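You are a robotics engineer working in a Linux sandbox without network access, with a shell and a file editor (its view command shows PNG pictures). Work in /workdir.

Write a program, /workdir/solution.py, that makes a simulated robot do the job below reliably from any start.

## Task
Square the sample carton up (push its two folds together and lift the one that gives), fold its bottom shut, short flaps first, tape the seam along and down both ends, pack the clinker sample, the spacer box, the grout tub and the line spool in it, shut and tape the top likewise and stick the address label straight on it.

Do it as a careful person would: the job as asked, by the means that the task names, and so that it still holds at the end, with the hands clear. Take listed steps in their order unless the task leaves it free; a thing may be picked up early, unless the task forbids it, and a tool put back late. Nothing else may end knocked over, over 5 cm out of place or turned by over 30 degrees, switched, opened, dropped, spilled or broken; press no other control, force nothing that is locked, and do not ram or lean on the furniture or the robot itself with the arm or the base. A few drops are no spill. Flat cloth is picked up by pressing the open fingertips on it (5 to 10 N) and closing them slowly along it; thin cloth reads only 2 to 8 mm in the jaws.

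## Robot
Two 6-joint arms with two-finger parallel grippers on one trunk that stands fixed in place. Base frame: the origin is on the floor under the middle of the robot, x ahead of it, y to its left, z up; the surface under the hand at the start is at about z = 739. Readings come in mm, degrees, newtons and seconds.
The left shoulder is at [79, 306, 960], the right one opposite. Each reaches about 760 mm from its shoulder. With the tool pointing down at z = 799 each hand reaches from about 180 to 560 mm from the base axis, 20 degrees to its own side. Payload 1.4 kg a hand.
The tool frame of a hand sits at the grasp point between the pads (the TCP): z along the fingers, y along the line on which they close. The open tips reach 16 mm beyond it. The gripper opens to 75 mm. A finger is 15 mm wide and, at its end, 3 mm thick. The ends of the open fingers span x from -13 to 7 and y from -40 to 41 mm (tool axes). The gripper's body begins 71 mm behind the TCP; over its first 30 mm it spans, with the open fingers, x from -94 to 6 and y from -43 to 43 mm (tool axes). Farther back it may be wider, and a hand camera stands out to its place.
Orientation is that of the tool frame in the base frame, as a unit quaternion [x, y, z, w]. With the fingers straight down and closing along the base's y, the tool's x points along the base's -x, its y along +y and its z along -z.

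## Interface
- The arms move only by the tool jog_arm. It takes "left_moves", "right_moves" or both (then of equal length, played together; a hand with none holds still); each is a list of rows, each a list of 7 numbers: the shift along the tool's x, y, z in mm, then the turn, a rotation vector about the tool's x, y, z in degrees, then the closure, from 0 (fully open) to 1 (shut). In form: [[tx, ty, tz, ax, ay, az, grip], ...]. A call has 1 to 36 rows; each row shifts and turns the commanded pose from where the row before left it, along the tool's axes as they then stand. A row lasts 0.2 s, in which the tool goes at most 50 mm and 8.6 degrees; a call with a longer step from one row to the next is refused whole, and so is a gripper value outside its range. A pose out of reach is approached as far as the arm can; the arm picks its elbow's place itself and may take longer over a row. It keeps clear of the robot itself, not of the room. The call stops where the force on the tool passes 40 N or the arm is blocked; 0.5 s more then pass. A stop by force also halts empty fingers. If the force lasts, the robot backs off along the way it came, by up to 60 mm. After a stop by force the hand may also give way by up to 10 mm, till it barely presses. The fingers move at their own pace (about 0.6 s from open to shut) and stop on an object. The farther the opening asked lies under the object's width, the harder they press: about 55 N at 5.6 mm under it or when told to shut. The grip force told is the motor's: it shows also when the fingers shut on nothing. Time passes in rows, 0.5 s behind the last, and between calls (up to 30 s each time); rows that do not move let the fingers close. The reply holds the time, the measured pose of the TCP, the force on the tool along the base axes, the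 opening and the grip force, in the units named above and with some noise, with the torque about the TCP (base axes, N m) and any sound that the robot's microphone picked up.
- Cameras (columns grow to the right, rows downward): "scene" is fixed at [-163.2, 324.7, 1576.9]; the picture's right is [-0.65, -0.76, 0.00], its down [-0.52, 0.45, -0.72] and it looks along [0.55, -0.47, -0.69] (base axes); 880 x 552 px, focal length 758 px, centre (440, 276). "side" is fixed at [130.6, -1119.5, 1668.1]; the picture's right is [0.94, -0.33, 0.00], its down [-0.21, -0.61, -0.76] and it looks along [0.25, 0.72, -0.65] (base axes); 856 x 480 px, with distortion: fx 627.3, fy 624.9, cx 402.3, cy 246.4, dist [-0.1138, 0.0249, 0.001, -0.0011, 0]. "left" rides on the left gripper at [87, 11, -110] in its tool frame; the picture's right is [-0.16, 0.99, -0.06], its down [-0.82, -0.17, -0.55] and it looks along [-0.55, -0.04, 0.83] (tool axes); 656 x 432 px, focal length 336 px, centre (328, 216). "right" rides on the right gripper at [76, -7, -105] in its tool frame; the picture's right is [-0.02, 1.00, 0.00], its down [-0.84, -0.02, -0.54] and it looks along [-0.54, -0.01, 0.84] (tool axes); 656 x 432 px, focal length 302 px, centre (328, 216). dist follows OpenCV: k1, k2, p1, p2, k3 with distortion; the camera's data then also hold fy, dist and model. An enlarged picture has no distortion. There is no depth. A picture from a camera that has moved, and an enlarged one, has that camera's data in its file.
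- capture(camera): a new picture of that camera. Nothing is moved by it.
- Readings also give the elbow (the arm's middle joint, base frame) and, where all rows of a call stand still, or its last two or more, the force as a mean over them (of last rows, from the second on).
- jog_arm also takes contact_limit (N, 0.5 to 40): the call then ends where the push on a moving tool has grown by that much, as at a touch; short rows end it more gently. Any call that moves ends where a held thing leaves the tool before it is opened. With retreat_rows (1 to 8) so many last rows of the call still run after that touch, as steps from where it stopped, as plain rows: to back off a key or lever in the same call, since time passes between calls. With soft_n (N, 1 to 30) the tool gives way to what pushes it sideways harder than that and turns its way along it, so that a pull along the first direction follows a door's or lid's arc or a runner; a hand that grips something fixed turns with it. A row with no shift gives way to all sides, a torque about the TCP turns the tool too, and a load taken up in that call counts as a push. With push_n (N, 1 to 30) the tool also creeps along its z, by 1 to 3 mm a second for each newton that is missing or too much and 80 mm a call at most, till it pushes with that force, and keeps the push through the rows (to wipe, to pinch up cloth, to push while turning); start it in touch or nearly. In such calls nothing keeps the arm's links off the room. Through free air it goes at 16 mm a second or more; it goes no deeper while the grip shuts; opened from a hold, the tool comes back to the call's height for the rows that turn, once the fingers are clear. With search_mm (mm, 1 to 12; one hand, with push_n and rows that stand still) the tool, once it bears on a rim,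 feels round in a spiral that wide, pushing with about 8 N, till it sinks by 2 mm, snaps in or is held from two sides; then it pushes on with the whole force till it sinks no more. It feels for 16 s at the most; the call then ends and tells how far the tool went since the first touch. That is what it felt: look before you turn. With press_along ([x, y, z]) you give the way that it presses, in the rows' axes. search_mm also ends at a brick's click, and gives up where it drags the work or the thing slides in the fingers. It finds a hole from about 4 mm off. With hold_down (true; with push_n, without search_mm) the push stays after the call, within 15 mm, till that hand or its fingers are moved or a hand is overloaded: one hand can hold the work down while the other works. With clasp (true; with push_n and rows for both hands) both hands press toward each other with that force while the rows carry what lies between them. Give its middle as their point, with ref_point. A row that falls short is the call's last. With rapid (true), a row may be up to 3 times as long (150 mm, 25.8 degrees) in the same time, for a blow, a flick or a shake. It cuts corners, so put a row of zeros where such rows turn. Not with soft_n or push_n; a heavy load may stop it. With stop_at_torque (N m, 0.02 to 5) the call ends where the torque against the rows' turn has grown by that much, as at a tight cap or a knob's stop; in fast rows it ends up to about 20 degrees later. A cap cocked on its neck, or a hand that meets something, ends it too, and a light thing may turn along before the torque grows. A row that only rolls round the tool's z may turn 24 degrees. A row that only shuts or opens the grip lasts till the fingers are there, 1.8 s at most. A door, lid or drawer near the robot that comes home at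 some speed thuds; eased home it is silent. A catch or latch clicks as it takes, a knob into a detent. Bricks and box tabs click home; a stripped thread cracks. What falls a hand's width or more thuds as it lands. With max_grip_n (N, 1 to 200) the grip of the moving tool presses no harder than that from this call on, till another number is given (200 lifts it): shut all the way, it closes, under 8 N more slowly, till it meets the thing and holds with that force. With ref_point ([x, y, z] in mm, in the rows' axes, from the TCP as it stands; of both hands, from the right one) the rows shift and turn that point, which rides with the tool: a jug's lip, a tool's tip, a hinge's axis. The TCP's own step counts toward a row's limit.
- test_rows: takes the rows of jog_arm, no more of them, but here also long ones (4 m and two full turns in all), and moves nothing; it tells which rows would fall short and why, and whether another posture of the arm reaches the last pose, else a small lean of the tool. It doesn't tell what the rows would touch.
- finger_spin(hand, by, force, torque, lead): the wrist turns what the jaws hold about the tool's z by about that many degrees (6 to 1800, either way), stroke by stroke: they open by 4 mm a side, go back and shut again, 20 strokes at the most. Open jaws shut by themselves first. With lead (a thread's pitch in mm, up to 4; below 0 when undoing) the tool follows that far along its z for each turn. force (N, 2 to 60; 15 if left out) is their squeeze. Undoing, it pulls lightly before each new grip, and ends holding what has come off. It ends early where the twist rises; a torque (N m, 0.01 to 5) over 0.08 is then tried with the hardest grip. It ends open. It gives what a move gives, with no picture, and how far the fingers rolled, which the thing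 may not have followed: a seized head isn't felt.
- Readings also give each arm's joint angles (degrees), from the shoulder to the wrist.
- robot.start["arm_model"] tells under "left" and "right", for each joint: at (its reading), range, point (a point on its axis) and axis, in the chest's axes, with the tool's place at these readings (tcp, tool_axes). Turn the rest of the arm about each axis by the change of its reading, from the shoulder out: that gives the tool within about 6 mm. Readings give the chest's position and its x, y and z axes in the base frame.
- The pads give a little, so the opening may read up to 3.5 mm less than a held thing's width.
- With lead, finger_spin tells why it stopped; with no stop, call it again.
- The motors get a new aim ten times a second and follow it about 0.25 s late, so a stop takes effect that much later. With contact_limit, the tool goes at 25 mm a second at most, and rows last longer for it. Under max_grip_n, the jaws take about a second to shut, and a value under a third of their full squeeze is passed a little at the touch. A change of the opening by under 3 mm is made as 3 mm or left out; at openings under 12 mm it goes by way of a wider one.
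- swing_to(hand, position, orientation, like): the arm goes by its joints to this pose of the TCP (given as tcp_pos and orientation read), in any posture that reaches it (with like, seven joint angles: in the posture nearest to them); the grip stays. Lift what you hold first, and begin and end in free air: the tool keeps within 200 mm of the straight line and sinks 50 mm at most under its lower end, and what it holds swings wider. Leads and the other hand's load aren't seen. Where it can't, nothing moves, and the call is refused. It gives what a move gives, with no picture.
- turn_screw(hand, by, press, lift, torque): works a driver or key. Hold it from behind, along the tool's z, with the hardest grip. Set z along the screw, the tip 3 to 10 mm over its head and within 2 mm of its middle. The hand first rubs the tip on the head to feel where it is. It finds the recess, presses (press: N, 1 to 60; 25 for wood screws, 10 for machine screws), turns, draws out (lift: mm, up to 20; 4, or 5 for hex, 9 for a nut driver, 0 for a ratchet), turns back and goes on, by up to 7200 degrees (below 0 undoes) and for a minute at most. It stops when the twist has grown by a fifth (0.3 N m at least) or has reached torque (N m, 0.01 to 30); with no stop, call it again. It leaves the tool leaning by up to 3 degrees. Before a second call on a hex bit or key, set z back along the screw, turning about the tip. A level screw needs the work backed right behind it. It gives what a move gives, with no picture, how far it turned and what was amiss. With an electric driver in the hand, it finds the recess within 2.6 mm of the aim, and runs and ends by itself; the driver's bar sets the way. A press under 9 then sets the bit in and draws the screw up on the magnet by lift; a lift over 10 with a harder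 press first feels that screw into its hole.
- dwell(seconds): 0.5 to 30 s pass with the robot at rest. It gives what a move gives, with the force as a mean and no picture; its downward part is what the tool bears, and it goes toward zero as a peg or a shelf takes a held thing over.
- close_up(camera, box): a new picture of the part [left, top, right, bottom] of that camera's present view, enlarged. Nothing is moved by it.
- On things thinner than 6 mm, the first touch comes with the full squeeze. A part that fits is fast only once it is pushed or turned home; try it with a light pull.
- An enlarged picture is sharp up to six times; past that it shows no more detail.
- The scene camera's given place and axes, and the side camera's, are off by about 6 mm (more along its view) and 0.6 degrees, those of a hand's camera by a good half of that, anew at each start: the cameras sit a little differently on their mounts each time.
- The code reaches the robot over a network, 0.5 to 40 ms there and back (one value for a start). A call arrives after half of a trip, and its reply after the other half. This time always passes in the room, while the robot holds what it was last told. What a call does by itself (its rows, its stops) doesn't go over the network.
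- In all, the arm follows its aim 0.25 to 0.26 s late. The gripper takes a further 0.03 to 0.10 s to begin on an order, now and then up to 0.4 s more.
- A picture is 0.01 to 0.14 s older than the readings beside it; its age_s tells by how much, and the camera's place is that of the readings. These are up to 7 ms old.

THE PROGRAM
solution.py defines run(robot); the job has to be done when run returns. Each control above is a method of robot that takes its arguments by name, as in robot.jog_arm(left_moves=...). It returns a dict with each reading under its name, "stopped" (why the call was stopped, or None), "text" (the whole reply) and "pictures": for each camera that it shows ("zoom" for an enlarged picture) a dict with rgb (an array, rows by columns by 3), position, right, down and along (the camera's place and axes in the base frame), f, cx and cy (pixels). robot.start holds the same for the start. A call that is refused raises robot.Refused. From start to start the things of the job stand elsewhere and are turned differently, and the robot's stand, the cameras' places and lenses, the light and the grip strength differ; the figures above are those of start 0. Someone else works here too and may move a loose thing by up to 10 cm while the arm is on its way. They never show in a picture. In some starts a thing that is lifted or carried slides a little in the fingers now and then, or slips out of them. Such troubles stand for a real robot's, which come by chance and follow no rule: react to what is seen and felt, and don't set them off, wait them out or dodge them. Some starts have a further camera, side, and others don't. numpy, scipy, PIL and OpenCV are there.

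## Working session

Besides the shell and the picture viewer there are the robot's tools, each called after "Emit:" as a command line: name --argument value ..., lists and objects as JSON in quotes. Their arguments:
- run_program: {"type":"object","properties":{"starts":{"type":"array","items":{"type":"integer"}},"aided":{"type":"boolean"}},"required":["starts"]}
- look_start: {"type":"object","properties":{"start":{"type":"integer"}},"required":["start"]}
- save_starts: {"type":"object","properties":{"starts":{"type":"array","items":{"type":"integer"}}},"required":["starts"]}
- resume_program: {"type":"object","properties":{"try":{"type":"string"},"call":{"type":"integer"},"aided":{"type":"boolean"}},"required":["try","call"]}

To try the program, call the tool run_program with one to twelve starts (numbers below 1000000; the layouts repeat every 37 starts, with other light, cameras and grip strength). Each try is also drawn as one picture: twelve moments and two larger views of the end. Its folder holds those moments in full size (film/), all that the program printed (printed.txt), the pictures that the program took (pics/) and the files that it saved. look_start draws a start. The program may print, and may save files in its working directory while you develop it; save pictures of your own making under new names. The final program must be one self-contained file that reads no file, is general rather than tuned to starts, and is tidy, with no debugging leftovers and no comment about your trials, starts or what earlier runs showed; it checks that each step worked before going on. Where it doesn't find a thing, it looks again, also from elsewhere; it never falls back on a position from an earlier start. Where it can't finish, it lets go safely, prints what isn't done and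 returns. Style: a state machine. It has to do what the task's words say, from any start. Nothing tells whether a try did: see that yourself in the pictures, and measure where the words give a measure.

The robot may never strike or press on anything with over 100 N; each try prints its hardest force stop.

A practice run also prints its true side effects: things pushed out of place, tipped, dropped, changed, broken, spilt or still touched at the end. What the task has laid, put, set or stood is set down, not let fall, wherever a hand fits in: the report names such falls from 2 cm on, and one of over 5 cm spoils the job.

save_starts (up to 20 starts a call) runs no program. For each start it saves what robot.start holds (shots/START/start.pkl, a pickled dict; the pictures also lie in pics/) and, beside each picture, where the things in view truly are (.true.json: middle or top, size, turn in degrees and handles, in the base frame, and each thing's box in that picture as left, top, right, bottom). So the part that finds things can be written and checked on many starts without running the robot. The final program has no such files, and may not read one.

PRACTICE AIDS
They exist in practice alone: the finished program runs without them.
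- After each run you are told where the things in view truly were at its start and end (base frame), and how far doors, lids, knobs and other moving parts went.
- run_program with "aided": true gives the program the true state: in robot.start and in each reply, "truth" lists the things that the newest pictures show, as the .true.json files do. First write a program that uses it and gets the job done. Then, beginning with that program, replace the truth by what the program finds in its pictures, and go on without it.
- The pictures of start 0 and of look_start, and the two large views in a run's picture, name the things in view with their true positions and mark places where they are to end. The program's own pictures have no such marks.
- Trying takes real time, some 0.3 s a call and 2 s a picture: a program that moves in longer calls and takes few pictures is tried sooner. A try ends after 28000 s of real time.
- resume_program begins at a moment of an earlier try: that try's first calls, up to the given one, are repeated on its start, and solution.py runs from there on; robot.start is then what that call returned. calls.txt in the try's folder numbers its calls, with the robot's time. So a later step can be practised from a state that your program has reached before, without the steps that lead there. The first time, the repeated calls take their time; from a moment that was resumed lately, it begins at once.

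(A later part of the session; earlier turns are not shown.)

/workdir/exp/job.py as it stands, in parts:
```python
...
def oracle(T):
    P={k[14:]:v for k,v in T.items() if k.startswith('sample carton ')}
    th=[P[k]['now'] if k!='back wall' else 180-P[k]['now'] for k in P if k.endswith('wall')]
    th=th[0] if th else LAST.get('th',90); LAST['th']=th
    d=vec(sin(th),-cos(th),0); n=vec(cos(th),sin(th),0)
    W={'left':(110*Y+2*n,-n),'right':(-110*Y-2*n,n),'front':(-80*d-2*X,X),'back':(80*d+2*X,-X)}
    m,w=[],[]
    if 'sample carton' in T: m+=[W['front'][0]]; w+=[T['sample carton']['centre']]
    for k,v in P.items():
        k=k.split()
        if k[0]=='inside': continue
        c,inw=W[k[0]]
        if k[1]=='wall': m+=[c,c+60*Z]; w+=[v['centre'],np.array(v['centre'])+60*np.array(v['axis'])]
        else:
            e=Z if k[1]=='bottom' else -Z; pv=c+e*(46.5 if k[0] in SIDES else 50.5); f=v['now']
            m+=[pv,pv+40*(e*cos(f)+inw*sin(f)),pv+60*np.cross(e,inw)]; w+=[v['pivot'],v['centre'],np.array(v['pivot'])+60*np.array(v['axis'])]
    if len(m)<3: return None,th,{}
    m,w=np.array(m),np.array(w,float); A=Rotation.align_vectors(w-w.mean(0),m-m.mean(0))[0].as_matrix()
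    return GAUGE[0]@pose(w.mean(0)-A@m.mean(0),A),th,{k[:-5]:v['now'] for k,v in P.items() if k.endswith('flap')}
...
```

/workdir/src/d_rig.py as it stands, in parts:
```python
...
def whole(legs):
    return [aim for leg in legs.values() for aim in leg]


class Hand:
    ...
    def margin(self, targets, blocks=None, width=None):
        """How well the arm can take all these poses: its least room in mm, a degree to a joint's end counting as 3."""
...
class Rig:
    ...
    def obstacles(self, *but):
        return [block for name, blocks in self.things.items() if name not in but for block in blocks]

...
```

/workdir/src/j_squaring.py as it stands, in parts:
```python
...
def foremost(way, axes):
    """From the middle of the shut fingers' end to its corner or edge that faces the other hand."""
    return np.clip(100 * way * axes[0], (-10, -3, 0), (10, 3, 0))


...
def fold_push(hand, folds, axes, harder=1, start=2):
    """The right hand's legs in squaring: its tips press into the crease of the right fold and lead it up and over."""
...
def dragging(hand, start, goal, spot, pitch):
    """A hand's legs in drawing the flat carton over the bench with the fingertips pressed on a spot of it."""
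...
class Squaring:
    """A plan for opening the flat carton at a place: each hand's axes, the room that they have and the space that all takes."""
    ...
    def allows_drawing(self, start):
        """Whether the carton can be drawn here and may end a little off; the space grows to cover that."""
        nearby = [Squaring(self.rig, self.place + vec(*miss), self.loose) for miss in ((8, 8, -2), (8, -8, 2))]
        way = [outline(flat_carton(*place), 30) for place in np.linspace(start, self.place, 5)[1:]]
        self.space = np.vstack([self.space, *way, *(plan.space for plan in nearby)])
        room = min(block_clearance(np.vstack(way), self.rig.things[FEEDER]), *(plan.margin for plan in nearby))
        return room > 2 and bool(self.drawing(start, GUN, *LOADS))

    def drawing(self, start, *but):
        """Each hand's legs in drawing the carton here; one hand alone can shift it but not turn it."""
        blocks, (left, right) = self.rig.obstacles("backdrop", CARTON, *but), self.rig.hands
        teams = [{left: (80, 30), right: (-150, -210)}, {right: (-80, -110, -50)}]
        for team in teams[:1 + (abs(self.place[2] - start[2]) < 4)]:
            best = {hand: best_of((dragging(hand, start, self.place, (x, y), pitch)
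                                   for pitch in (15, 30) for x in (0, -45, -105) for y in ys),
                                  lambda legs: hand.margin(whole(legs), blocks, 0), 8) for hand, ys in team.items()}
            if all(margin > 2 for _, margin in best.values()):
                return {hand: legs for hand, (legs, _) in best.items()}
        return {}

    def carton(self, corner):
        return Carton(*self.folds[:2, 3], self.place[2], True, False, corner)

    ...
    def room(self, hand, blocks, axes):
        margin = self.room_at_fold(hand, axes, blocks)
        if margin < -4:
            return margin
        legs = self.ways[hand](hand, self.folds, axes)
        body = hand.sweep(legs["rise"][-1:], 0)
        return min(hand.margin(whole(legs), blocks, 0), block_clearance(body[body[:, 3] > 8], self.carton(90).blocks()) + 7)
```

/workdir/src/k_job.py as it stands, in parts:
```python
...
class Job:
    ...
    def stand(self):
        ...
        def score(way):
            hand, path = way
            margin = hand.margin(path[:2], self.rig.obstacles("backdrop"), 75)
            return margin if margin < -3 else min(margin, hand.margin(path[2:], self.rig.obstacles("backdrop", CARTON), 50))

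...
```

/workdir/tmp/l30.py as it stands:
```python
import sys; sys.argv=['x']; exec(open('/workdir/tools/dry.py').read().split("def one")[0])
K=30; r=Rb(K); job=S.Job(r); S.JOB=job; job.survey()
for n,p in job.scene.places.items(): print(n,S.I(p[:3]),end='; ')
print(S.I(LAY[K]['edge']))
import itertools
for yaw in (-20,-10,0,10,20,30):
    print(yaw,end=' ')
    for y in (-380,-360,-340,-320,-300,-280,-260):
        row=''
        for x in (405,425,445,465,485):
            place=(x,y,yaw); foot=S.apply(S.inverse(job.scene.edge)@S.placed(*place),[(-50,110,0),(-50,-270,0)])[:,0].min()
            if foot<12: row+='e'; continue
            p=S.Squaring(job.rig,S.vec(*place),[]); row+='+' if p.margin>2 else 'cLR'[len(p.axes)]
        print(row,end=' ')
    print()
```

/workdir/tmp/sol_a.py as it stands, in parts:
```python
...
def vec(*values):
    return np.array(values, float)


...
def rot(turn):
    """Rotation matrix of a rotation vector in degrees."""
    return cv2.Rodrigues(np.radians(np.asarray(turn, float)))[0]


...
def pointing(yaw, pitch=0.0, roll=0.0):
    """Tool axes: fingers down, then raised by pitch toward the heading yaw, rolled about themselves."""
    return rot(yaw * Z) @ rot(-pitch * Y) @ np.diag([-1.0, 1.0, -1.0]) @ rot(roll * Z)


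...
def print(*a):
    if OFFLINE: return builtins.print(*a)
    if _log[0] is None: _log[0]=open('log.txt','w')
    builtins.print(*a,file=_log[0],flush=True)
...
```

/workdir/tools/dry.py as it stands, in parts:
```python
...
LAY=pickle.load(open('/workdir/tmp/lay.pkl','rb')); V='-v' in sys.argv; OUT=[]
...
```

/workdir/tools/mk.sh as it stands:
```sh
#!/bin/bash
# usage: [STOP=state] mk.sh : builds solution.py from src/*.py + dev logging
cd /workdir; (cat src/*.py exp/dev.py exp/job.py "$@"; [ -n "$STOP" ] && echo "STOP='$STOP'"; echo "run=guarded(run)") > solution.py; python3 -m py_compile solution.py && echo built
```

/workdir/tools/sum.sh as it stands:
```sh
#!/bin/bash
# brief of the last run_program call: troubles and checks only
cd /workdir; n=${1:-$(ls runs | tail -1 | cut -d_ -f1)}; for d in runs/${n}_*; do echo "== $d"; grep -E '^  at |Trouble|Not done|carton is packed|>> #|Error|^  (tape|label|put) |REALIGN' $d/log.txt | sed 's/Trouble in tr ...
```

```bash
cd /workdir && python3 - <<'E'
exec(open('tmp/l30.py').read().split('import itertools')[0].replace("print(","(lambda *a,**k:0)("))
here=job.scene.carton.place; rig=job.rig; B=rig.obstacles("backdrop",S.CARTON,S.GUN,*S.LOADS)
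for place in ((425,-260,20),(425,-280,10),(465,-280,10)):
    p=S.Squaring(rig,S.vec(*place),[]); print(place,p.allows_drawing(here),[int(S.Squaring(rig,p.place+S.vec(*m),[]).margin) for m in ((8,8,-2),(8,-8,2))])
    for h,ys in ((rig.left,(95,80)),(rig.right,(-150,-210))):
        print(' ',[(pitch,x,y,int(h.margin(S.whole(S.dragging(h,here,p.place,(x,y),pitch)),B,0))) for pitch in (15,30,38) for x in (-45,-105) for y in ys[:1]])
E
```

```text
(425, -260, 20) False [0, 3]
  [(15, -45, 95, -217), (15, -105, 95, -216), (30, -45, 95, -149), (30, -105, 95, -148), (38, -45, 95, -113), (38, -105, 95, -113)]
  [(15, -45, -150, 20), (15, -105, -150, 20), (30, -45, -150, 20), (30, -105, -150, 20), (38, -45, -150, 20), (38, -105, -150, 20)]
(425, -280, 10) False [4, 6]
  [(15, -45, 95, -217), (15, -105, 95, -216), (30, -45, 95, -149), (30, -105, 95, -148), (38, -45, 95, -113), (38, -105, 95, -113)]
  [(15, -45, -150, 20), (15, -105, -150, 20), (30, -45, -150, 20), (30, -105, -150, 20), (38, -45, -150, 20), (38, -105, -150, 20)]
(465, -280, 10) False [4, 4]
  [(15, -45, 95, -217), (15, -105, 95, -216), (30, -45, 95, -149), (30, -105, 95, -148), (38, -45, 95, -113), (38, -105, 95, -113)]
  [(15, -45, -150, 20), (15, -105, -150, 20), (30, -45, -150, 20), (30, -105, -150, 20), (38, -45, -150, 20), (38, -105, -150, 20)]
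```

```bash
cd /workdir && python3 - <<'E'
exec(open('tmp/l30.py').read().split('import itertools')[0].replace("print(","(lambda *a,**k:0)("))
here=job.scene.carton.place; rig=job.rig; B=rig.obstacles("backdrop",S.CARTON,S.GUN,*S.LOADS); R=rig.right
for place in ((425,-270,32),(425,-250,32),(425,-230,32),(425,-250,38)):
    p=S.Squaring(rig,S.vec(*place),[]); o=[]
    for swing in (0,25,45):
      for tilt in (0,-12,12,-24,24,-36,-48):
        for roll in (-90,90):
            A=S.pointing(-swing,-16,roll)@S.rot(tilt*S.Y); fl=np.array([(x,y,-12) for x in (-23,10) for y in (-5,5)])
            if (-(fl-S.foremost(-1,A))@A[0]).max()>-0.4: continue
            T=S.whole(S.fold_push(R,p.folds,A)); m=R.margin(T,B,0); o.append((int(p.room(R,B,A)),swing,tilt,roll,int(m),why(m,R,T,B,0)))
    print(place,int(p.margin),len(p.axes),sorted(o,reverse=True)[:3])
print(sorted(int(l['sample carton'][2]) for l in (LAY.values() if isinstance(LAY,dict) else LAY)))
E
```

```text
(425, -270, 32) -137 2 [(-137, 0, -36, -90, -140, 'r#0/33:far'), (-166, 0, -24, -90, -170, 'r#0/33:far'), (-175, 0, 0, 90, -178, 'r#0/33:far')]
(425, -250, 32) -126 2 [(-126, 0, -36, -90, -129, 'r#0/33:far'), (-156, 0, -24, -90, -160, 'r#0/33:far'), (-166, 0, 0, 90, -169, 'r#0/33:far')]
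(425, -230, 32) -114 2 [(-114, 0, -36, -90, -118, 'r#0/33:far'), (-147, 0, -24, -90, -151, 'r#0/33:far'), (-156, 0, 0, 90, -160, 'r#0/33:far')]
(425, -250, 38) -151 2 [(-151, 0, -36, -90, -154, 'r#0/33:far'), (-179, 0, -24, -90, -183, 'r#0/33:far'), (-187, 0, 0, 90, -190, 'r#0/33:far')]
[-41, -41, -29, -28, -26, -25, -20, -11, -10, -8, -6, -2, -2, -1, -1, 0, 2, 3, 5, 5, 6, 6, 6, 7, 8, 8, 8, 10, 11, 11, 14, 15, 19, 23, 26, 32, 36]
```

```bash
cd /workdir && sed -i 's/for pitch in (15, 30) for x in (0, -45, -105) for y in ys/for pitch in (15, 30, 45, 58) for x in (0, -45, -105) for y in ys/' src/j_squaring.py && tools/mk.sh && (timeout 570 python3 -u tools/dry.py 30 0 7 12 2>&1 | sed 's/ R:gun//g' | cut -c1-200)
```

```text
built
30 n573 75s W2 (-57 7 -32) L:sam sq 0/35/-48 0/16/-24 R:tub R:spo L:sam [4] R:sam L:box [5] R:box
0 n487 43s W2 (54 26 -23) sq 0/35/-24 0/16/-24 R:tub R:spo [7] R:sam [2] R:box
7 n558 44s W2 sq 0/35/0 0/16/-12 L:sam R:tub L:spo [4] R:spo [1] R:sam L:box [0] R:box
12 n542 46s W0 (40 -27 11) L:box sq 0/35/-48 0/16/0 R:tub [1] R:spo [2] R:sam L:box [0] R:box
```

Emit:
run_program --starts '[30,0,1,2,6,7]' --aided true

```text
start 30: the program ran to its end; ended at 2508 s after 2142 calls; force stops 0; side effects: none; picture: runs/087_start30/film.png
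truly, at the start (base frame, mm): sample carton middle [522.0, -287.0, 741.0], turned -58.0 degrees; clinker sample middle [405.0, -96.0, 751.0], turned -4.0 degrees; sample carton inside top [484.0, -310.0, 823.0], turned -58.0 degrees; spacer box middle [412.0, 156.0, 758.0], turned 4.0 degrees; grout tub middle [441.0, 64.0, 757.0], turned -7.0 degrees; line spool middle [348.0, 4.0, 757.0], turned -35.0 degrees; address label middle [533.0, -7.0, 815.0], turned -98.0 degrees; sample carton left bottom flap middle [431.0, -307.0, 748.0], turned to 0.0 degrees (shut 90.0, open 0.0); sample carton front bottom flap middle [444.0, -335.0, 741.0], turned to 0.0 degrees (shut 90.0, open 0.0); sample carton left wall middle [506.0, -261.0, 748.0], turned to 2.0 degrees (shut 90.0, open 0.0); sample carton left top flap middle [580.0, -215.0, 748.0], turned to 0.0 degrees (shut 90.0, open 0.0); sample carton back bottom flap middle [528.0, -471.0, 751.0], turned to 0.0 degrees (shut 90.0, open 0.0); sample carton front top flap middle [599.0, -239.0, 741.0], turned to 0.0 degrees (shut 90.0, open 0.0); crayon pack middle [573.0, 239.0, 750.0], turned 12.0 degrees; sample carton right bottom flap middle [547.0, -494.0, 744.0], turned to -0.0 degrees (shut 90.0, open 0.0); sample carton back wall middle [606.0, -423.0, 751.0], turned to 178.0 degrees (shut 90.0, open 0.0)
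truly, at the end (base frame, mm): sample carton middle [523.0, -213.0, 792.0], turned -63.0 degrees; clinker sample middle [406.0, -236.0, 758.0], turned -61.0 degrees; sample carton inside top [450.0, -250.0, 747.0], turned -63.0 degrees; spacer box middle [484.0, -232.0, 765.0], turned 118.0 degrees; line spool middle [439.0, -161.0, 764.0], turned 99.0 degrees; address label middle [413.0, -267.0, 844.0], turned -152.0 degrees; sample carton back wall middle [375.0, -283.0, 792.0], turned to 88.0 degrees (shut 90.0, open 0.0); sample carton back top flap middle [411.0, -264.0, 842.0], turned to 90.2 degrees (shut 90.0, open 0.0); sample carton right top flap middle [483.0, -310.0, 839.0], turned to 89.9 degrees (shut 90.0, open 0.0); sample carton right wall middle [500.0, -347.0, 792.0], turned to 92.0 degrees (shut 90.0, open 0.0); sample carton back bottom flap middle [411.0, -264.0, 741.0], turned to 90.0 degrees (shut 90.0, open 0.0); sample carton left top flap middle [415.0, -185.0, 839.0], turned to 89.9 degrees (shut 90.0, open 0.0); sample carton right bottom flap middle [483.0, -310.0, 745.0], turned to 89.7 degrees (shut 90.0, open 0.0); sample carton front top flap middle [487.0, -231.0, 842.0], turned to 90.2 degrees (shut 90.0, open 0.0); red tape gun middle [523.0, -655.0, 768.0], turned -2.0 degrees; sample carton left wall middle [398.0, -148.0, 792.0], turned to 92.0 degrees (shut 90.0, open 0.0)
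truly, parts that move: sample carton left bottom flap turns from 90 (shut) to 0 (open) degrees: 0 at the start, 0 to 127.1 on the way, 89.7 at the end; sample carton front bottom flap turns from 90 (shut) to 0 (open) degrees: 0 at the start, -4.5 to 90.3 on the way, 90 at the end; sample carton left wall turns from 90 (shut) to 0 (open) degrees: 2 at the start, 2 to 135 on the way, 92 at the end; sample carton left top flap turns from 90 (shut) to 0 (open) degrees: 0 at the start, -2.1 to 121 on the way, 89.9 at the end; sample carton back bottom flap turns from 90 (shut) to 0 (open) degrees: 0 at the start, -5.8 to 90.3 on the way, 90 at the end; sample carton front top flap turns from 90 (shut) to 0 (open) degrees: 0 at the start, -8.7 to 90.3 on the way, 90.2 at the end; sample carton right bottom flap turns from 90 (shut) to 0 (open) degrees: -0 at the start, -0.1 to 125 on the way, 89.7 at the end; sample carton back wall turns from 90 (shut) to 0 (open) degrees: 178 at the start, 45 to 178 on the way, 88 at the end

start 0: the program ran to its end; ended at 2101 s after 2195 calls; force stops 0; side effects: none; picture: runs/087_start0/film.png
truly, at the start (base frame, mm): sample carton middle [377.0, -260.0, 741.0], turned -69.0 degrees; clinker sample middle [302.0, -10.0, 752.0], turned -116.0 degrees; sample carton inside top [336.0, -276.0, 823.0], turned -69.0 degrees; spacer box middle [417.0, -47.0, 756.0], turned 137.0 degrees; grout tub middle [410.0, 125.0, 758.0], turned 93.0 degrees; line spool middle [274.0, 109.0, 757.0], turned -29.0 degrees; address label middle [547.0, 17.0, 815.0], turned -89.0 degrees; sample carton left bottom flap middle [285.0, -263.0, 748.0], turned to 0.0 degrees (shut 90.0, open 0.0); sample carton front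 bottom flap middle [292.0, -292.0, 741.0], turned to 0.0 degrees (shut 90.0, open 0.0); sample carton left wall middle [367.0, -232.0, 748.0], turned to 2.0 degrees (shut 90.0, open 0.0); sample carton left top flap middle [449.0, -201.0, 748.0], turned to 0.0 degrees (shut 90.0, open 0.0); sample carton back bottom flap middle [348.0, -442.0, 751.0], turned to 0.0 degrees (shut 90.0, open 0.0); sample carton front top flap middle [463.0, -228.0, 741.0], turned to 0.0 degrees (shut 90.0, open 0.0); sample carton back wall middle [433.0, -410.0, 751.0], turned to 178.0 degrees (shut 90.0, open 0.0); sample carton right bottom flap middle [362.0, -469.0, 744.0], turned to -0.0 degrees (shut 90.0, open 0.0); crayon pack middle [484.0, 227.0, 750.0], turned -27.0 degrees
truly, at the end (base frame, mm): sample carton middle [386.0, -283.0, 871.0], turned -65.0 degrees; clinker sample middle [302.0, -10.0, 752.0], turned -116.0 degrees; sample carton inside top [459.0, -248.0, 915.0], turned -65.0 degrees; spacer box middle [417.0, -47.0, 756.0], turned 137.0 degrees; grout tub middle [410.0, 125.0, 758.0], turned 93.0 degrees; line spool middle [274.0, 109.0, 757.0], turned -29.0 degrees; address label middle [547.0, 17.0, 815.0], turned -89.0 degrees; sample carton front bottom flap middle [422.0, -266.0, 921.0], turned to 90.3 degrees (shut 90.0, open 0.0); sample carton front top flap middle [386.0, -283.0, 780.0], turned to 0.0 degrees (shut 90.0, open 0.0); sample carton right bottom flap middle [487.0, -311.0, 918.0], turned to 90.0 degrees (shut 90.0, open 0.0); crayon pack middle [484.0, 227.0, 750.0], turned -27.0 degrees; sample carton right wall middle [506.0, -347.0, 871.0], turned to 92.1 degrees (shut 90.0, open 0.0); red tape gun middle [409.0, -732.0, 768.0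], turned 18.0 degrees; sample carton right top flap middle [506.0, -347.0, 783.0], turned to 0.0 degrees (shut 90.0, open 0.0); sample carton left bottom flap middle [429.0, -181.0, 918.0], turned to 90.0 degrees (shut 90.0, open 0.0); sample carton back bottom flap middle [494.0, -225.0, 921.0], turned to 90.3 degrees (shut 90.0, open 0.0)
truly, parts that move: sample carton left bottom flap turns from 90 (shut) to 0 (open) degrees: 0 at the start, 0 to 128.1 on the way, 90 at the end; sample carton front bottom flap turns from 90 (shut) to 0 (open) degrees: 0 at the start, -5.2 to 90.3 on the way, 90.3 at the end; sample carton left wall turns from 90 (shut) to 0 (open) degrees: 2 at the start, 2 to 135 on the way, 92.1 at the end; sample carton left top flap turns from 90 (shut) to 0 (open) degrees: 0 at the start, 0 to 0 on the way, -0 at the end; sample carton back bottom flap turns from 90 (shut) to 0 (open) degrees: 0 at the start, -6.2 to 90.3 on the way, 90.3 at the end; sample carton front top flap turns from 90 (shut) to 0 (open) degrees: 0 at the start, -1.9 to 2.4 on the way, 0 at the end; sample carton back wall turns from 90 (shut) to 0 (open) degrees: 178 at the start, 45 to 178 on the way, 87.9 at the end; sample carton right bottom flap turns from 90 (shut) to 0 (open) degrees: -0 at the start, -0.1 to 125.9 on the way, 90 at the end

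start 1: the program ran to its end; ended at 2207 s after 1930 calls; force stops 0; side effects: none; picture: runs/087_start1/film.png
truly, at the start (base frame, mm): sample carton middle [503.0, -78.0, 737.0], turned -64.0 degrees; clinker sample middle [403.0, 163.0, 748.0], turned 91.0 degrees; sample carton inside top [463.0, -98.0, 819.0], turned -64.0 degrees; spacer box middle [503.0, 113.0, 753.0], turned -76.0 degrees; grout tub middle [470.0, 234.0, 756.0], turned 104.0 degrees; line spool middle [352.0, 319.0, 753.0], turned -140.0 degrees; address label middle [578.0, 221.0, 811.0], turned -94.0 degrees; sample carton left bottom flap middle [411.0, -90.0, 744.0], turned to 0.0 degrees (shut 90.0, open 0.0); sample carton front bottom flap middle [421.0, -118.0, 737.0], turned to 0.0 degrees (shut 90.0, open 0.0); label feeder middle [604.0, 219.0, 773.0], turned -94.0 degrees; sample carton left wall middle [489.0, -51.0, 744.0], turned to 2.0 degrees (shut 90.0, open 0.0); sample carton left top flap middle [567.0, -12.0, 744.0], turned to 0.0 degrees (shut 90.0, open 0.0); crayon pack middle [547.0, 402.0, 746.0], turned 23.0 degrees; sample carton front top flap middle [584.0, -37.0, 737.0], turned to 0.0 degrees (shut 90.0, open 0.0); sample carton back bottom flap middle [492.0, -261.0, 747.0], turned to 0.0 degrees (shut 90.0, open 0.0); sample carton right bottom flap middle [509.0, -287.0, 740.0], turned to -0.0 degrees (shut 90.0, open 0.0)
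truly, at the end (base frame, mm): sample carton middle [560.0, -162.0, 788.0], turned -55.0 degrees; clinker sample middle [460.0, -200.0, 754.0], turned 122.0 degrees; sample carton inside top [493.0, -209.0, 743.0], turned -55.0 degrees; spacer box middle [524.0, -184.0, 760.0], turned -55.0 degrees; grout tub middle [518.0, -268.0, 763.0], turned 40.0 degrees; line spool middle [477.0, -122.0, 761.0], turned -3.0 degrees; address label middle [458.0, -229.0, 840.0], turned -145.0 degrees; crayon pack middle [547.0, 402.0, 746.0], turned 23.0 degrees; sample carton back wall middle [423.0, -251.0, 788.0], turned to 87.9 degrees (shut 90.0, open 0.0); sample carton back top flap middle [456.0, -228.0, 838.0], turned to 90.2 degrees (shut 90.0, open 0.0); sample carton right top flap middle [534.0, -264.0, 835.0], turned to 89.9 degrees (shut 90.0, open 0.0); sample carton back bottom flap middle [456.0, -228.0, 737.0], turned to 90.0 degrees (shut 90.0, open 0.0); red tape gun middle [554.0, -411.0, 764.0], turned 0.0 degrees; sample carton right wall middle [556.0, -298.0, 788.0], turned to 92.1 degrees (shut 90.0, open 0.0); label feeder middle [603.0, 219.0, 773.0], turned -94.0 degrees; sample carton left top flap middle [449.0, -149.0, 835.0], turned to 89.9 degrees (shut 90.0, open 0.0)
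truly, parts that move: sample carton left bottom flap turns from 90 (shut) to 0 (open) degrees: 0 at the start, -0.6 to 127.2 on the way, 89.7 at the end; sample carton front bottom flap turns from 90 (shut) to 0 (open) degrees: 0 at the start, -3.1 to 90.3 on the way, 90 at the end; sample carton left wall turns from 90 (shut) to 0 (open) degrees: 2 at the start, 2 to 135 on the way, 92.1 at the end; sample carton left top flap turns from 90 (shut) to 0 (open) degrees: 0 at the start, -2.3 to 120.3 on the way, 89.9 at the end; sample carton front top flap turns from 90 (shut) to 0 (open) degrees: 0 at the start, -8.1 to 90.3 on the way, 90.2 at the end; sample carton back bottom flap turns from 90 (shut) to 0 (open) degrees: 0 at the start, -8.1 to 90.3 on the way, 90 at the end; sample carton right bottom flap turns from 90 (shut) to 0 (open) degrees: -0 at the start, -0 to 127.2 on the way, 89.7 at the end; sample carton right wall turns from 90 (shut) to 0 (open) degrees: 2 at the start, 2 to 135 on the way, 92.1 at the end

start 2: the program ran to its end; ended at 1015 s after 1166 calls; force stops 0; side effects: none; picture: runs/087_start2/film.png
truly, at the start (base frame, mm): sample carton middle [464.0, -227.0, 736.0], turned -54.0 degrees; clinker sample middle [412.0, -7.0, 747.0], turned -177.0 degrees; sample carton inside top [428.0, -253.0, 818.0], turned -54.0 degrees; spacer box middle [496.0, 95.0, 751.0], turned -67.0 degrees; grout tub middle [356.0, 69.0, 754.0], turned 119.0 degrees; line spool middle [510.0, -17.0, 753.0], turned 60.0 degrees; address label middle [612.0, 21.0, 809.0], turned -78.0 degrees; sample carton left bottom flap middle [375.0, -254.0, 743.0], turned to 0.0 degrees (shut 90.0, open 0.0); sample carton front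 bottom flap middle [390.0, -281.0, 736.0], turned to 0.0 degrees (shut 90.0, open 0.0); sample carton left wall middle [446.0, -203.0, 743.0], turned to 2.0 degrees (shut 90.0, open 0.0); sample carton left top flap middle [517.0, -151.0, 743.0], turned to 0.0 degrees (shut 90.0, open 0.0); sample carton back bottom flap middle [484.0, -410.0, 746.0], turned to 0.0 degrees (shut 90.0, open 0.0); sample carton front top flap middle [538.0, -173.0, 736.0], turned to 0.0 degrees (shut 90.0, open 0.0); sample carton back wall middle [558.0, -356.0, 746.0], turned to 178.0 degrees (shut 90.0, open 0.0); sample carton right bottom flap middle [505.0, -432.0, 739.0], turned to -0.0 degrees (shut 90.0, open 0.0); sample carton back top flap middle [632.0, -303.0, 746.0], turned to 0.0 degrees (shut 90.0, open 0.0)
truly, at the end (base frame, mm): sample carton middle [382.0, -287.0, 866.0], turned -62.0 degrees; clinker sample middle [412.0, -7.0, 747.0], turned -177.0 degrees; sample carton inside top [454.0, -248.0, 910.0], turned -62.0 degrees; spacer box middle [496.0, 95.0, 751.0], turned -67.0 degrees; grout tub middle [356.0, 69.0, 754.0], turned 119.0 degrees; line spool middle [383.0, 142.0, 753.0], turned 75.0 degrees; address label middle [612.0, 21.0, 809.0], turned -78.0 degrees; sample carton front bottom flap middle [381.0, -287.0, 957.0], turned to -1.3 degrees (shut 90.0, open 0.0); sample carton front top flap middle [382.0, -287.0, 774.0], turned to -0.8 degrees (shut 90.0, open 0.0); sample carton right bottom flap middle [493.0, -316.0, 927.0], turned to 68.8 degrees (shut 90.0, open 0.0); sample carton right wall middle [509.0, -350.0, 866.0], turned to 87.0 degrees (shut 90.0, open 0.0); sample carton right top flap middle [509.0, -350.0, 778.0], turned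 to -0.0 degrees (shut 90.0, open 0.0); crayon pack middle [550.0, 256.0, 745.0], turned -22.0 degrees; sample carton left bottom flap middle [403.0, -153.0, 953.0], turned to 0.0 degrees (shut 90.0, open 0.0); sample carton left wall middle [403.0, -153.0, 866.0], turned to 87.0 degrees (shut 90.0, open 0.0); sample carton back bottom flap middle [531.0, -216.0, 957.0], turned to -1.4 degrees (shut 90.0, open 0.0)
truly, parts that move: sample carton left bottom flap turns from 90 (shut) to 0 (open) degrees: 0 at the start, 0 to 0 on the way, 0 at the end; sample carton front bottom flap turns from 90 (shut) to 0 (open) degrees: 0 at the start, -4.7 to 2.2 on the way, -1.3 at the end; sample carton left wall turns from 90 (shut) to 0 (open) degrees: 2 at the start, 2 to 135 on the way, 87 at the end; sample carton left top flap turns from 90 (shut) to 0 (open) degrees: 0 at the start, 0 to 0 on the way, 0 at the end; sample carton back bottom flap turns from 90 (shut) to 0 (open) degrees: 0 at the start, -10.4 to 12.1 on the way, -1.4 at the end; sample carton front top flap turns from 90 (shut) to 0 (open) degrees: 0 at the start, -1.3 to 1.1 on the way, -0.8 at the end; sample carton back wall turns from 90 (shut) to 0 (open) degrees: 178 at the start, 45 to 178 on the way, 93 at the end; sample carton right bottom flap turns from 90 (shut) to 0 (open) degrees: -0 at the start, -3.4 to 124.4 on the way, 68.8 at the end

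start 6: the program ran to its end; ended at 2481 s after 2266 calls; force stops 0; side effects: none; picture: runs/087_start6/film.png
truly, at the start (base frame, mm): sample carton middle [454.0, -256.0, 735.0], turned -83.0 degrees; clinker sample middle [338.0, 4.0, 746.0], turned -62.0 degrees; sample carton inside top [410.0, -261.0, 817.0], turned -83.0 degrees; spacer box middle [475.0, 82.0, 751.0], turned 93.0 degrees; grout tub middle [513.0, -91.0, 753.0], turned -160.0 degrees; line spool middle [425.0, 188.0, 750.0], turned -156.0 degrees; address label middle [591.0, -38.0, 808.0], turned -94.0 degrees; sample carton left bottom flap middle [364.0, -236.0, 742.0], turned to 0.0 degrees (shut 90.0, open 0.0); sample carton front bottom flap middle [364.0, -267.0, 735.0], turned to 0.0 degrees (shut 90.0, open 0.0); sample carton left wall middle [451.0, -226.0, 742.0], turned to 2.0 degrees (shut 90.0, open 0.0); sample carton back bottom flap middle [383.0, -425.0, 744.0], turned to 0.0 degrees (shut 90.0, open 0.0); sample carton back wall middle [473.0, -415.0, 744.0], turned to 178.0 degrees (shut 90.0, open 0.0); sample carton right bottom flap middle [390.0, -455.0, 738.0], turned to -0.0 degrees (shut 90.0, open 0.0); sample carton left top flap middle [537.0, -215.0, 742.0], turned to 0.0 degrees (shut 90.0, open 0.0); sample carton front top flap middle [545.0, -245.0, 735.0], turned to 0.0 degrees (shut 90.0, open 0.0); sample carton right wall middle [477.0, -445.0, 738.0], turned to 2.0 degrees (shut 90.0, open 0.0)
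truly, at the end (base frame, mm): sample carton middle [531.0, -180.0, 785.0], turned -56.0 degrees; clinker sample middle [426.0, -217.0, 753.0], turned -56.0 degrees; sample carton inside top [464.0, -226.0, 741.0], turned -56.0 degrees; spacer box middle [497.0, -207.0, 758.0], turned -56.0 degrees; grout tub middle [494.0, -289.0, 760.0], turned 114.0 degrees; line spool middle [456.0, -143.0, 757.0], turned 176.0 degrees; address label middle [428.0, -245.0, 838.0], turned -146.0 degrees; sample carton back wall middle [393.0, -268.0, 785.0], turned to 88.3 degrees (shut 90.0, open 0.0); sample carton back top flap middle [427.0, -245.0, 836.0], turned to 90.2 degrees (shut 90.0, open 0.0); red tape gun middle [473.0, -599.0, 762.0], turned -15.0 degrees; sample carton right top flap middle [503.0, -282.0, 832.0], turned to 89.9 degrees (shut 90.0, open 0.0); sample carton back bottom flap middle [427.0, -245.0, 735.0], turned to 90.0 degrees (shut 90.0, open 0.0); sample carton right wall middle [525.0, -317.0, 785.0], turned to 91.7 degrees (shut 90.0, open 0.0); sample carton left top flap middle [421.0, -166.0, 832.0], turned to 89.9 degrees (shut 90.0, open 0.0); sample carton right bottom flap middle [503.0, -282.0, 739.0], turned to 89.7 degrees (shut 90.0, open 0.0); sample carton front top flap middle [498.0, -203.0, 836.0], turned to 90.2 degrees (shut 90.0, open 0.0)
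truly, parts that move: sample carton left bottom flap turns from 90 (shut) to 0 (open) degrees: 0 at the start, 0 to 127.7 on the way, 89.7 at the end; sample carton front bottom flap turns from 90 (shut) to 0 (open) degrees: 0 at the start, -4.6 to 90.3 on the way, 90 at the end; sample carton left wall turns from 90 (shut) to 0 (open) degrees: 2 at the start, 2 to 135 on the way, 91.7 at the end; sample carton back bottom flap turns from 90 (shut) to 0 (open) degrees: 0 at the start, -6 to 90.3 on the way, 90 at the end; sample carton back wall turns from 90 (shut) to 0 (open) degrees: 178 at the start, 45 to 178 on the way, 88.3 at the end; sample carton right bottom flap turns from 90 (shut) to 0 (open) degrees: -0 at the start, -0 to 126.1 on the way, 89.7 at the end; sample carton left top flap turns from 90 (shut) to 0 (open) degrees: 0 at the start, -0.6 to 124.1 on the way, 89.9 at the end; sample carton front top flap turns from 90 (shut) to 0 (open) degrees: 0 at the start, -5 to 90.3 on the way, 90.2 at the end

start 7: the program ran to its end; ended at 1742 s after 1676 calls; force stops 0; side effects: none; picture: runs/087_start7/film.png
truly, at the start (base frame, mm): sample carton middle [446.0, -208.0, 750.0], turned -85.0 degrees; clinker sample middle [425.0, -16.0, 761.0], turned 24.0 degrees; sample carton inside top [402.0, -211.0, 832.0], turned -85.0 degrees; spacer box middle [412.0, 145.0, 766.0], turned -28.0 degrees; grout tub middle [379.0, 54.0, 769.0], turned 20.0 degrees; line spool middle [340.0, 284.0, 765.0], turned 153.0 degrees; address label middle [592.0, 49.0, 823.0], turned -83.0 degrees; sample carton left bottom flap middle [357.0, -185.0, 757.0], turned to 0.0 degrees (shut 90.0, open 0.0); sample carton front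 bottom flap middle [355.0, -215.0, 750.0], turned to 0.0 degrees (shut 90.0, open 0.0); sample carton left wall middle [444.0, -178.0, 757.0], turned to 2.0 degrees (shut 90.0, open 0.0); sample carton back bottom flap middle [368.0, -374.0, 760.0], turned to 0.0 degrees (shut 90.0, open 0.0); sample carton right bottom flap middle [374.0, -404.0, 753.0], turned to -0.0 degrees (shut 90.0, open 0.0); sample carton back wall middle [459.0, -367.0, 760.0], turned to 178.0 degrees (shut 90.0, open 0.0); sample carton left top flap middle [531.0, -171.0, 757.0], turned to 0.0 degrees (shut 90.0, open 0.0); sample carton front top flap middle [537.0, -200.0, 750.0], turned to 0.0 degrees (shut 90.0, open 0.0); sample carton right wall middle [461.0, -397.0, 753.0], turned to 2.0 degrees (shut 90.0, open 0.0)
truly, at the end (base frame, mm): sample carton middle [523.0, -217.0, 801.0], turned -63.0 degrees; clinker sample middle [413.0, -244.0, 768.0], turned 116.0 degrees; sample carton inside top [450.0, -254.0, 756.0], turned -63.0 degrees; spacer box middle [355.0, 19.0, 766.0], turned 1.0 degrees; grout tub middle [472.0, -324.0, 776.0], turned -15.0 degrees; line spool middle [449.0, -170.0, 773.0], turned -88.0 degrees; address label middle [592.0, 49.0, 823.0], turned -83.0 degrees; sample carton back top flap middle [375.0, -290.0, 892.0], turned to -1.3 degrees (shut 90.0, open 0.0); sample carton back wall middle [376.0, -289.0, 801.0], turned to 89.5 degrees (shut 90.0, open 0.0); red tape gun middle [453.0, -595.0, 777.0], turned 60.0 degrees; sample carton right top flap middle [500.0, -354.0, 888.0], turned to -1.5 degrees (shut 90.0, open 0.0); crayon pack middle [528.0, 286.0, 759.0], turned 39.0 degrees; sample carton right wall middle [499.0, -354.0, 801.0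], turned to 90.5 degrees (shut 90.0, open 0.0); sample carton back bottom flap middle [412.0, -271.0, 750.0], turned to 90.1 degrees (shut 90.0, open 0.0); sample carton right bottom flap middle [482.0, -317.0, 754.0], turned to 89.8 degrees (shut 90.0, open 0.0); sample carton left top flap middle [399.0, -153.0, 888.0], turned to -0.0 degrees (shut 90.0, open 0.0)
truly, parts that move: sample carton left bottom flap turns from 90 (shut) to 0 (open) degrees: 0 at the start, -0.2 to 127.6 on the way, 89.8 at the end; sample carton front bottom flap turns from 90 (shut) to 0 (open) degrees: 0 at the start, -4.5 to 90.3 on the way, 90.1 at the end; sample carton left wall turns from 90 (shut) to 0 (open) degrees: 2 at the start, 2 to 135 on the way, 90.5 at the end; sample carton back bottom flap turns from 90 (shut) to 0 (open) degrees: 0 at the start, -7 to 90.3 on the way, 90.1 at the end; sample carton right bottom flap turns from 90 (shut) to 0 (open) degrees: -0 at the start, -0.4 to 124.4 on the way, 89.8 at the end; sample carton back wall turns from 90 (shut) to 0 (open) degrees: 178 at the start, 45 to 178 on the way, 89.5 at the end; sample carton left top flap turns from 90 (shut) to 0 (open) degrees: 0 at the start, 0 to 0 on the way, -0 at the end; sample carton front top flap turns from 90 (shut) to 0 (open) degrees: 0 at the start, -7.9 to 2.5 on the way, -1.5 at the end
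```

```bash
cd /workdir && sed -i 's/|REALIGN/|REALIGN|SPREAD|DRAW/' tools/sum.sh && sed -i "s/awk '\/^ \[a-z\]\//awk '\/^ [a-z]|^[0-9]+ [A-Z]\//; s/printf \"%s\",/printf \" %s\",/" tools/sum.sh && tools/sum.sh
```

```text
== runs/087_start0
 179 DRAW 323 SPREAD 352 SPREAD 381 SPREAD 410 SPREAD 439 SPREAD 470 SPREAD 501 SPREAD 530 SPREAD 559 SPREAD 590 SPREAD 619 SPREAD 648 SPREAD 677 SPREAD 706 SPREAD 735 SPREAD 764 SPREAD 830 REALIGN 860 REALIGN  at tape>choose>choose
! shut and tape the bottom: there is no room to hold the carton for taping
  tape 1001000001000 0000000000100 (True, False)
  at tape>choose>choose
! shut and tape the bottom: there is no room to hold the carton for taping
  tape 8975302501010 1110011110000 (True, False)
  at tape>choose>choose
! shut and tape the bottom: there is no room to hold the carton for taping
  tape 6997531111011 0001010100111 (False, False)
  at tape>choose>choose
! shut and tape the bottom: there is no room to hold the carton for taping
  tape 1121123223322 0110011110000 (True, False)
   >> # 1759 the left forearm leant on something, up to 5 N 
   >> # 1762 the left forearm leant on something, up to 7 N 
   >> # 1765 the left forearm leant on something, up to 9 N 
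  at tape>tape_end>jog
! shut and tape the bottom: right hand would fall short: row 2 (row 2: the arm would meet the other arm; short by 4.0 mm and 1.0 degrees; no clear posture reaches the las
   >> # 1771 the left forearm leant on something, up to 9 N 
  tape 0101000000001 9999999999100 (True, False)
   >> # 1942 the left forearm leant on something, up to 6 N 
   >> # 1945 the left forearm leant on something, up to 8 N 
   >> # 1948 the left forearm leant on something, up to 9 N 
   >> # 1951 the left forearm leant on something, up to 9 N 
   >> # 1953 the left forearm leant on something, up to 9 N 
   >> # 1956 the left forearm leant on something, up to 6 N 
   >> # 1959 the left forearm leant on something, up to 6 N 
   >> # 1962 the left forearm leant on something, up to 6 N 
   >> # 1964 the left forearm leant on something, up to 6 N 
  tape 0110010000001 9999999996110 (True, False)
  at tape
! shut and tape the bottom: the tape does not lie along the seam and down both ends
  tape 1111101100100 9999999997001 (True, False)
  at tape>choose>choose
! shut and tape the bottom: there is no room to hold the carton for taping
  at recover>let_go>break_off>put
! shut and tape the bottom: something is in the way of the tape gun
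Not done: shut and tape the bottom; pack the grout tub; pack the line spool; pack the clinker sample; pack the spacer box; shut and tape the top; stick the label on; put 
== runs/087_start1
 290 SPREAD 393 REALIGN  at tape>take>jog
! shut and tape the bottom: stopped in row 6 (right hand): the held thing left the tool; the commanded pose is now the measured one
  tape 1001100------ 1000001000100 (True, False)
  at tape>take>jog
! shut and tape the bottom: stopped in row 9 (right hand): the held thing left the tool; the commanded pose is now the measured one
  tape 1101111------ 1000000000010 (True, False)
  tape 99999-------- 9999999999110 (True, True)
 920 REALIGN 1018 SPREAD 1051 SPREAD  grout m10 (-14 -71 -26) -85  line m6 (36 73 -28) 51  clinker m0 (-26 20 -34) 0 1293 REALIGN 1327 REALIGN 1357 REALIGN  spacer m0 (40 -6 -30) 0 1520 SPREAD  tape 9------------ 9999999999999 (True, True)
  label (0 -1 4 2 0 0) q0.65 true (1 0 -1) 0 tilt 40
  label (-3 0 0 0 0 0) q0.59 true (0 3 -5) 0 tilt 0
The carton is packed, taped and labelled.
== runs/087_start2
 140 DRAW 320 SPREAD 349 SPREAD 378 SPREAD 407 SPREAD 436 SPREAD 465 SPREAD 494 SPREAD 525 SPREAD 554 SPREAD 583 SPREAD 612 SPREAD 645 SPREAD 674 SPREAD 705 SPREAD 734 SPREAD 763 SPREAD 792 SPREAD 821 SPREAD 850 SPREAD 879 SPREAD 908 SPREAD 937 SPREAD 966 SPREAD 995 SPREAD 1061 REALIGN  at realign>reach>travel>jog
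! shut and tape the bottom: left hand would fall short: row 22, 23, 24, 25, 26, 27, 28 (row 22: the arm would meet the other arm; short by 6.0 mm and 1.0 degrees; no clea
  tape 9999921221001 0000000000000 (True, False)
 1080 REALIGN  at realign>reach>travel>jog
! shut and tape the bottom: left hand would fall short: row 22, 23, 24, 25, 26, 27, 28 (row 22: the arm would meet the other arm; short by 4.0 mm and 1.0 degrees; no clea
  tape 7777931111000 0000000000000 (True, False)
 1099 SPREAD 1128 SPREADNot done: shut and tape the bottom; pack the grout tub; pack the line spool; pack the clinker sample; pack the spacer box; shut and tape the top; stick the label on; put 
== runs/087_start30
 178 DRAW 371 SPREAD 482 REALIGN 512 REALIGN 542 REALIGN 572 SPREAD  at spread>reach>jog
! shut and tape the bottom: left hand would fall short: row 1, 2, 3, 4 (row 1: the arm would meet the other arm; short by 11.0 mm and 0.0 degrees; no clear posture reache
  tape 6800000000010 0001001000000 (False, False)
 597 SPREAD  at spread>reach>jog
! shut and tape the bottom: left hand would fall short: row 3, 4 (row 3: the arm would meet the other arm; short by 10.0 mm and 0.0 degrees; another posture of the arm re
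  tape 6311000000000 0001110000001 (False, False)
 622 SPREAD  at spread>reach>jog
! shut and tape the bottom: left hand would fall short: row 4 (row 4: the arm would meet the other arm; short by 12.0 mm and 0.0 degrees; another posture of the arm reach
  tape 6100000000000 0001110000011 (False, False)
 647 SPREAD  at spread>reach>jog
! shut and tape the bottom: left hand would fall short: row 4 (row 4: the arm would meet the other arm; short by 13.0 mm and 0.0 degrees; another posture of the arm reach
  tape 5710000000001 0001101000001 (False, False)
 672 SPREAD  at spread>jog
! shut and tape the bottom: left hand would fall short: row 1, 2, 3, 4, 5, 6, 7, 8 (row 1: the arm would meet the other arm; short by 4.0 mm and 1.0 degrees; no clear pos
  tape 7600000000000 0000000000000 (False, False)
 705 SPREAD 738 SPREAD 767 SPREAD 796 SPREAD  tape 9999999999900 9999999999245 (True, True)
 1141 SPREAD 1170 SPREAD 1199 SPREAD 1228 REALIGN 1258 REALIGN 1290 REALIGN 1320 REALIGN 1320 SPREAD  grout m10 (-14 -73 -30) -7  line m8 (36 76 -30) -19  clinker m5 (-31 24 -36) 1  spacer m3 (42 -7 -28) 0 1673 REALIGN 1703 REALIGN 1733 REALIGN 1763 REALIGN 1793 REALIGN 1793 SPREAD  tape 9999999999999 9999999999999 (True, True)
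  label (0 -1 4 2 0 0) q0.62 true (-1 0 -1) 0 tilt 40
  label (-5 -1 0 0 0 1) q0.58 true (-2 0 -5) 1 tilt 0
The carton is packed, taped and labelled.
== runs/087_start6
 219 DRAW 361 SPREAD 390 SPREAD 419 SPREAD 448 SPREAD 477 SPREAD 506 SPREAD 535 SPREAD 564 SPREAD 595 SPREAD 624 SPREAD 653 SPREAD 682 SPREAD 711 SPREAD 740 SPREAD 769 SPREAD 798 SPREAD 827 SPREAD 856 SPREAD 885 SPREAD 914 SPREAD 943 SPREAD 972 SPREAD 1001 SPREAD 1030 SPREAD 1135 REALIGN  tape 9999999999--- 6555666661000 (True, True)
 1430 REALIGN 1526 SPREAD 1557 SPREAD 1586 SPREAD  grout m9 (-10 -74 -28) -10  line m1 (36 72 -30) 53  clinker m1 (-29 23 -34) 0  spacer m0 (38 -9 -30) 0  tape 999---------- 6666555565565 (True, True)
  label (-1 0 4 1 0 0) q0.60 true (-1 0 0) 0 tilt 40
  label (-7 1 0 0 0 -1) q0.47 true (-1 2 -5) 0 tilt 0
The carton is packed, taped and labelled.
== runs/087_start7
 302 SPREAD 331 SPREAD  at spread>pinch
! shut and tape the bottom: the right hand did not get the flap
  tape ------------- ------------- (True, True)
 365 REALIGN 399 SPREAD 512 SPREAD  tape 9999999999800 9999999962000 (True, True)
 892 SPREAD 921 SPREAD  grout m9 (-12 -73 -26) 49  line m6 (36 75 -30) -25  clinker m1 (-32 25 -34) 0  at pack>bring>approach
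! pack the spacer box: no hand can get at the spacer box
  at pack>bring>approach
! pack the spacer box: no hand can get at the spacer box
  at pack>bring>put
! pack the spacer box: something is in the way of the spacer box
  at pack>bring>approach
! pack the spacer box: no hand can get at the spacer box
  at pack>bring>approach
! pack the spacer box: no hand can get at the spacer box
  at pack>bring>approach
! pack the spacer box: no hand can get at the spacer box
  at pack>bring>approach
! pack the spacer box: no hand can get at the spacer box
Not done: pack the spacer box; shut and tape the top; stick the label on; put the tape gun back
```

```bash
cd /workdir
f(){ grep -E "track|^[0-9]+ (SPREAD|REALIGN|FOLD_S|STAND|PACK|TAPE)|bent|gauge" runs/087_start$1/log.txt | awk -v a=$2 -v b=$3 '($1>=a && $1<=b) || /gauge/' | sed -E 's/ q0\.[0-9]+ \| true d\([^)]*\)\([^)]*\)//; s/bent d(\([^)]*\)\([^)]*\)) W[0-9]+ (F [^RL]*).*/bent \1 \2/; s/^ *[0-9]+ //; s/track //; s/.*resid.* W /W/' | tr '\n' ' ' | sed 's/ \(SPREAD\|REALIGN\|FOLD_S\|STAND\|PACK\|TAPE\)/\n\1/g'; echo; }; f 0 300 400; f 0 760 1050; f 30 440 572; f 30 1100 1350; f 1 1250 1390
```

```text
W(445, -250, 28) ['scene', 'side'] (442 -246 31) W81 (1 0 1 -1) W81 F 0 -0 0 1
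SPREAD bent (1 -2 4)(0 -2 -3) F 0 -0 -3 1  (448 -245 28) W82 (0 0 1 -2) W82 F 0 -0 -1 1
SPREAD bent (-5 -2 4)(0 -2 0) F 0 -0 -3 1  (443 -249 28) W82 (1 0 1 -2) W82 F 0 -0 -1 1
SPREAD bent (-1 -1 2)(0 -1 0) F 0 -0 -4 1  
W(445, -250, 28) ['scene', 'side'] (444 -254 27) W81 (-1 0 1 -2) W80 F 0 -0 -1 1
SPREAD bent (1 1 3)(0 -1 0) F 0 -0 -4 1  (445 -251 28) W80 (0 0 0 -1) W80 F 0 -0 -1 1
FOLD_SHORT (443 -259 33) W88 (1 71 0 -4) W88 F 0 70 -1 -2
REALIGN (486 -248 24) W88 (1 71 0 -4) W88 F 0 70 2 -1
REALIGN (459 -249 25) W88 (1 71 0 -4) W87 F 0 70 2 -1
FOLD_SHORT (459 -250 25) W88 (73 71 -1 -3) W88 F 72 70 -2 -1
FOLD_SHORT (458 -249 24) W90 (90 90 90 90) W88 F 90 90 90 80 (459 -247 24) W90 (90 90 91 91) W88 F 90 90 90 90
TAPE (458 -249 24) W90 (90 90 90 90) W88 F 90 90 90 90 
W(445, -250, 28) ['scene', 'side']
FOLD_SHORT (446 -260 32) W88 (0 71 0 -3) W88 F -0 70 -1 -2
REALIGN (483 -246 24) W88 (0 71 0 -3) W87 F -0 70 2 -1
REALIGN (481 -230 15) W88 (0 71 0 -3) W87 F 1 70 2 -1
REALIGN (458 -249 26) W88 (0 71 0 -3) W87 F 1 69 2 -1
SPREAD 
W(445, -250, 28) ['scene', 'side'] (444 -228 27) W93 (-2 2 0 3) W92 F 1 0 1 1
STAND (441 -240 27) W93 (2 -2 2 1) W92 F 1 0 1 1
SPREAD bent (-1 -6 -1)(0 -1 0) F 1 0 -4 1  (440 -241 27) W93 (2 -3 0 1) W92 F 1 0 -1 1
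SPREAD bent (0 -4 0)(0 1 0) F 1 0 -1 -4  (439 -240 26) W93 (3 -3 0 -1) W92 F 1 0 -1 -1
SPREAD bent (-3 -7 0)(0 -1 0) F 1 0 -4 -1  (436 -243 25) W93 (3 -3 0 -2) W92 F 1 0 -1 -1
REALIGN (484 -255 22) W93 (3 -3 0 -2) W92 F 1 0 2 -1
REALIGN (518 -244 2) W93 (3 -3 0 -2) W92 F 1 0 1 -1
REALIGN (551 -257 -10) W93 (3 -3 0 -2) W92 F 1 0 2 -1
REALIGN
SPREAD bent (-106 -17 -1)(0 0 38) F 1 0 -4 -1  
W(485, -200, 34) ['scene', 'side'] (468 -200 33) W93 (2 -3 0 -1) W92 F 1 -1 -1 -1
REALIGN (466 -201 43) W93 (2 -3 0 -1) W92 F 1 -1 -2 -1
REALIGN (516 -179 16) W93 (2 -3 0 -1) W92 F 2 -1 2 -1
REALIGN (491 -200 33) W93 (2 -3 0 -1) W92 F 2 -1 2 -1
PACK 
```

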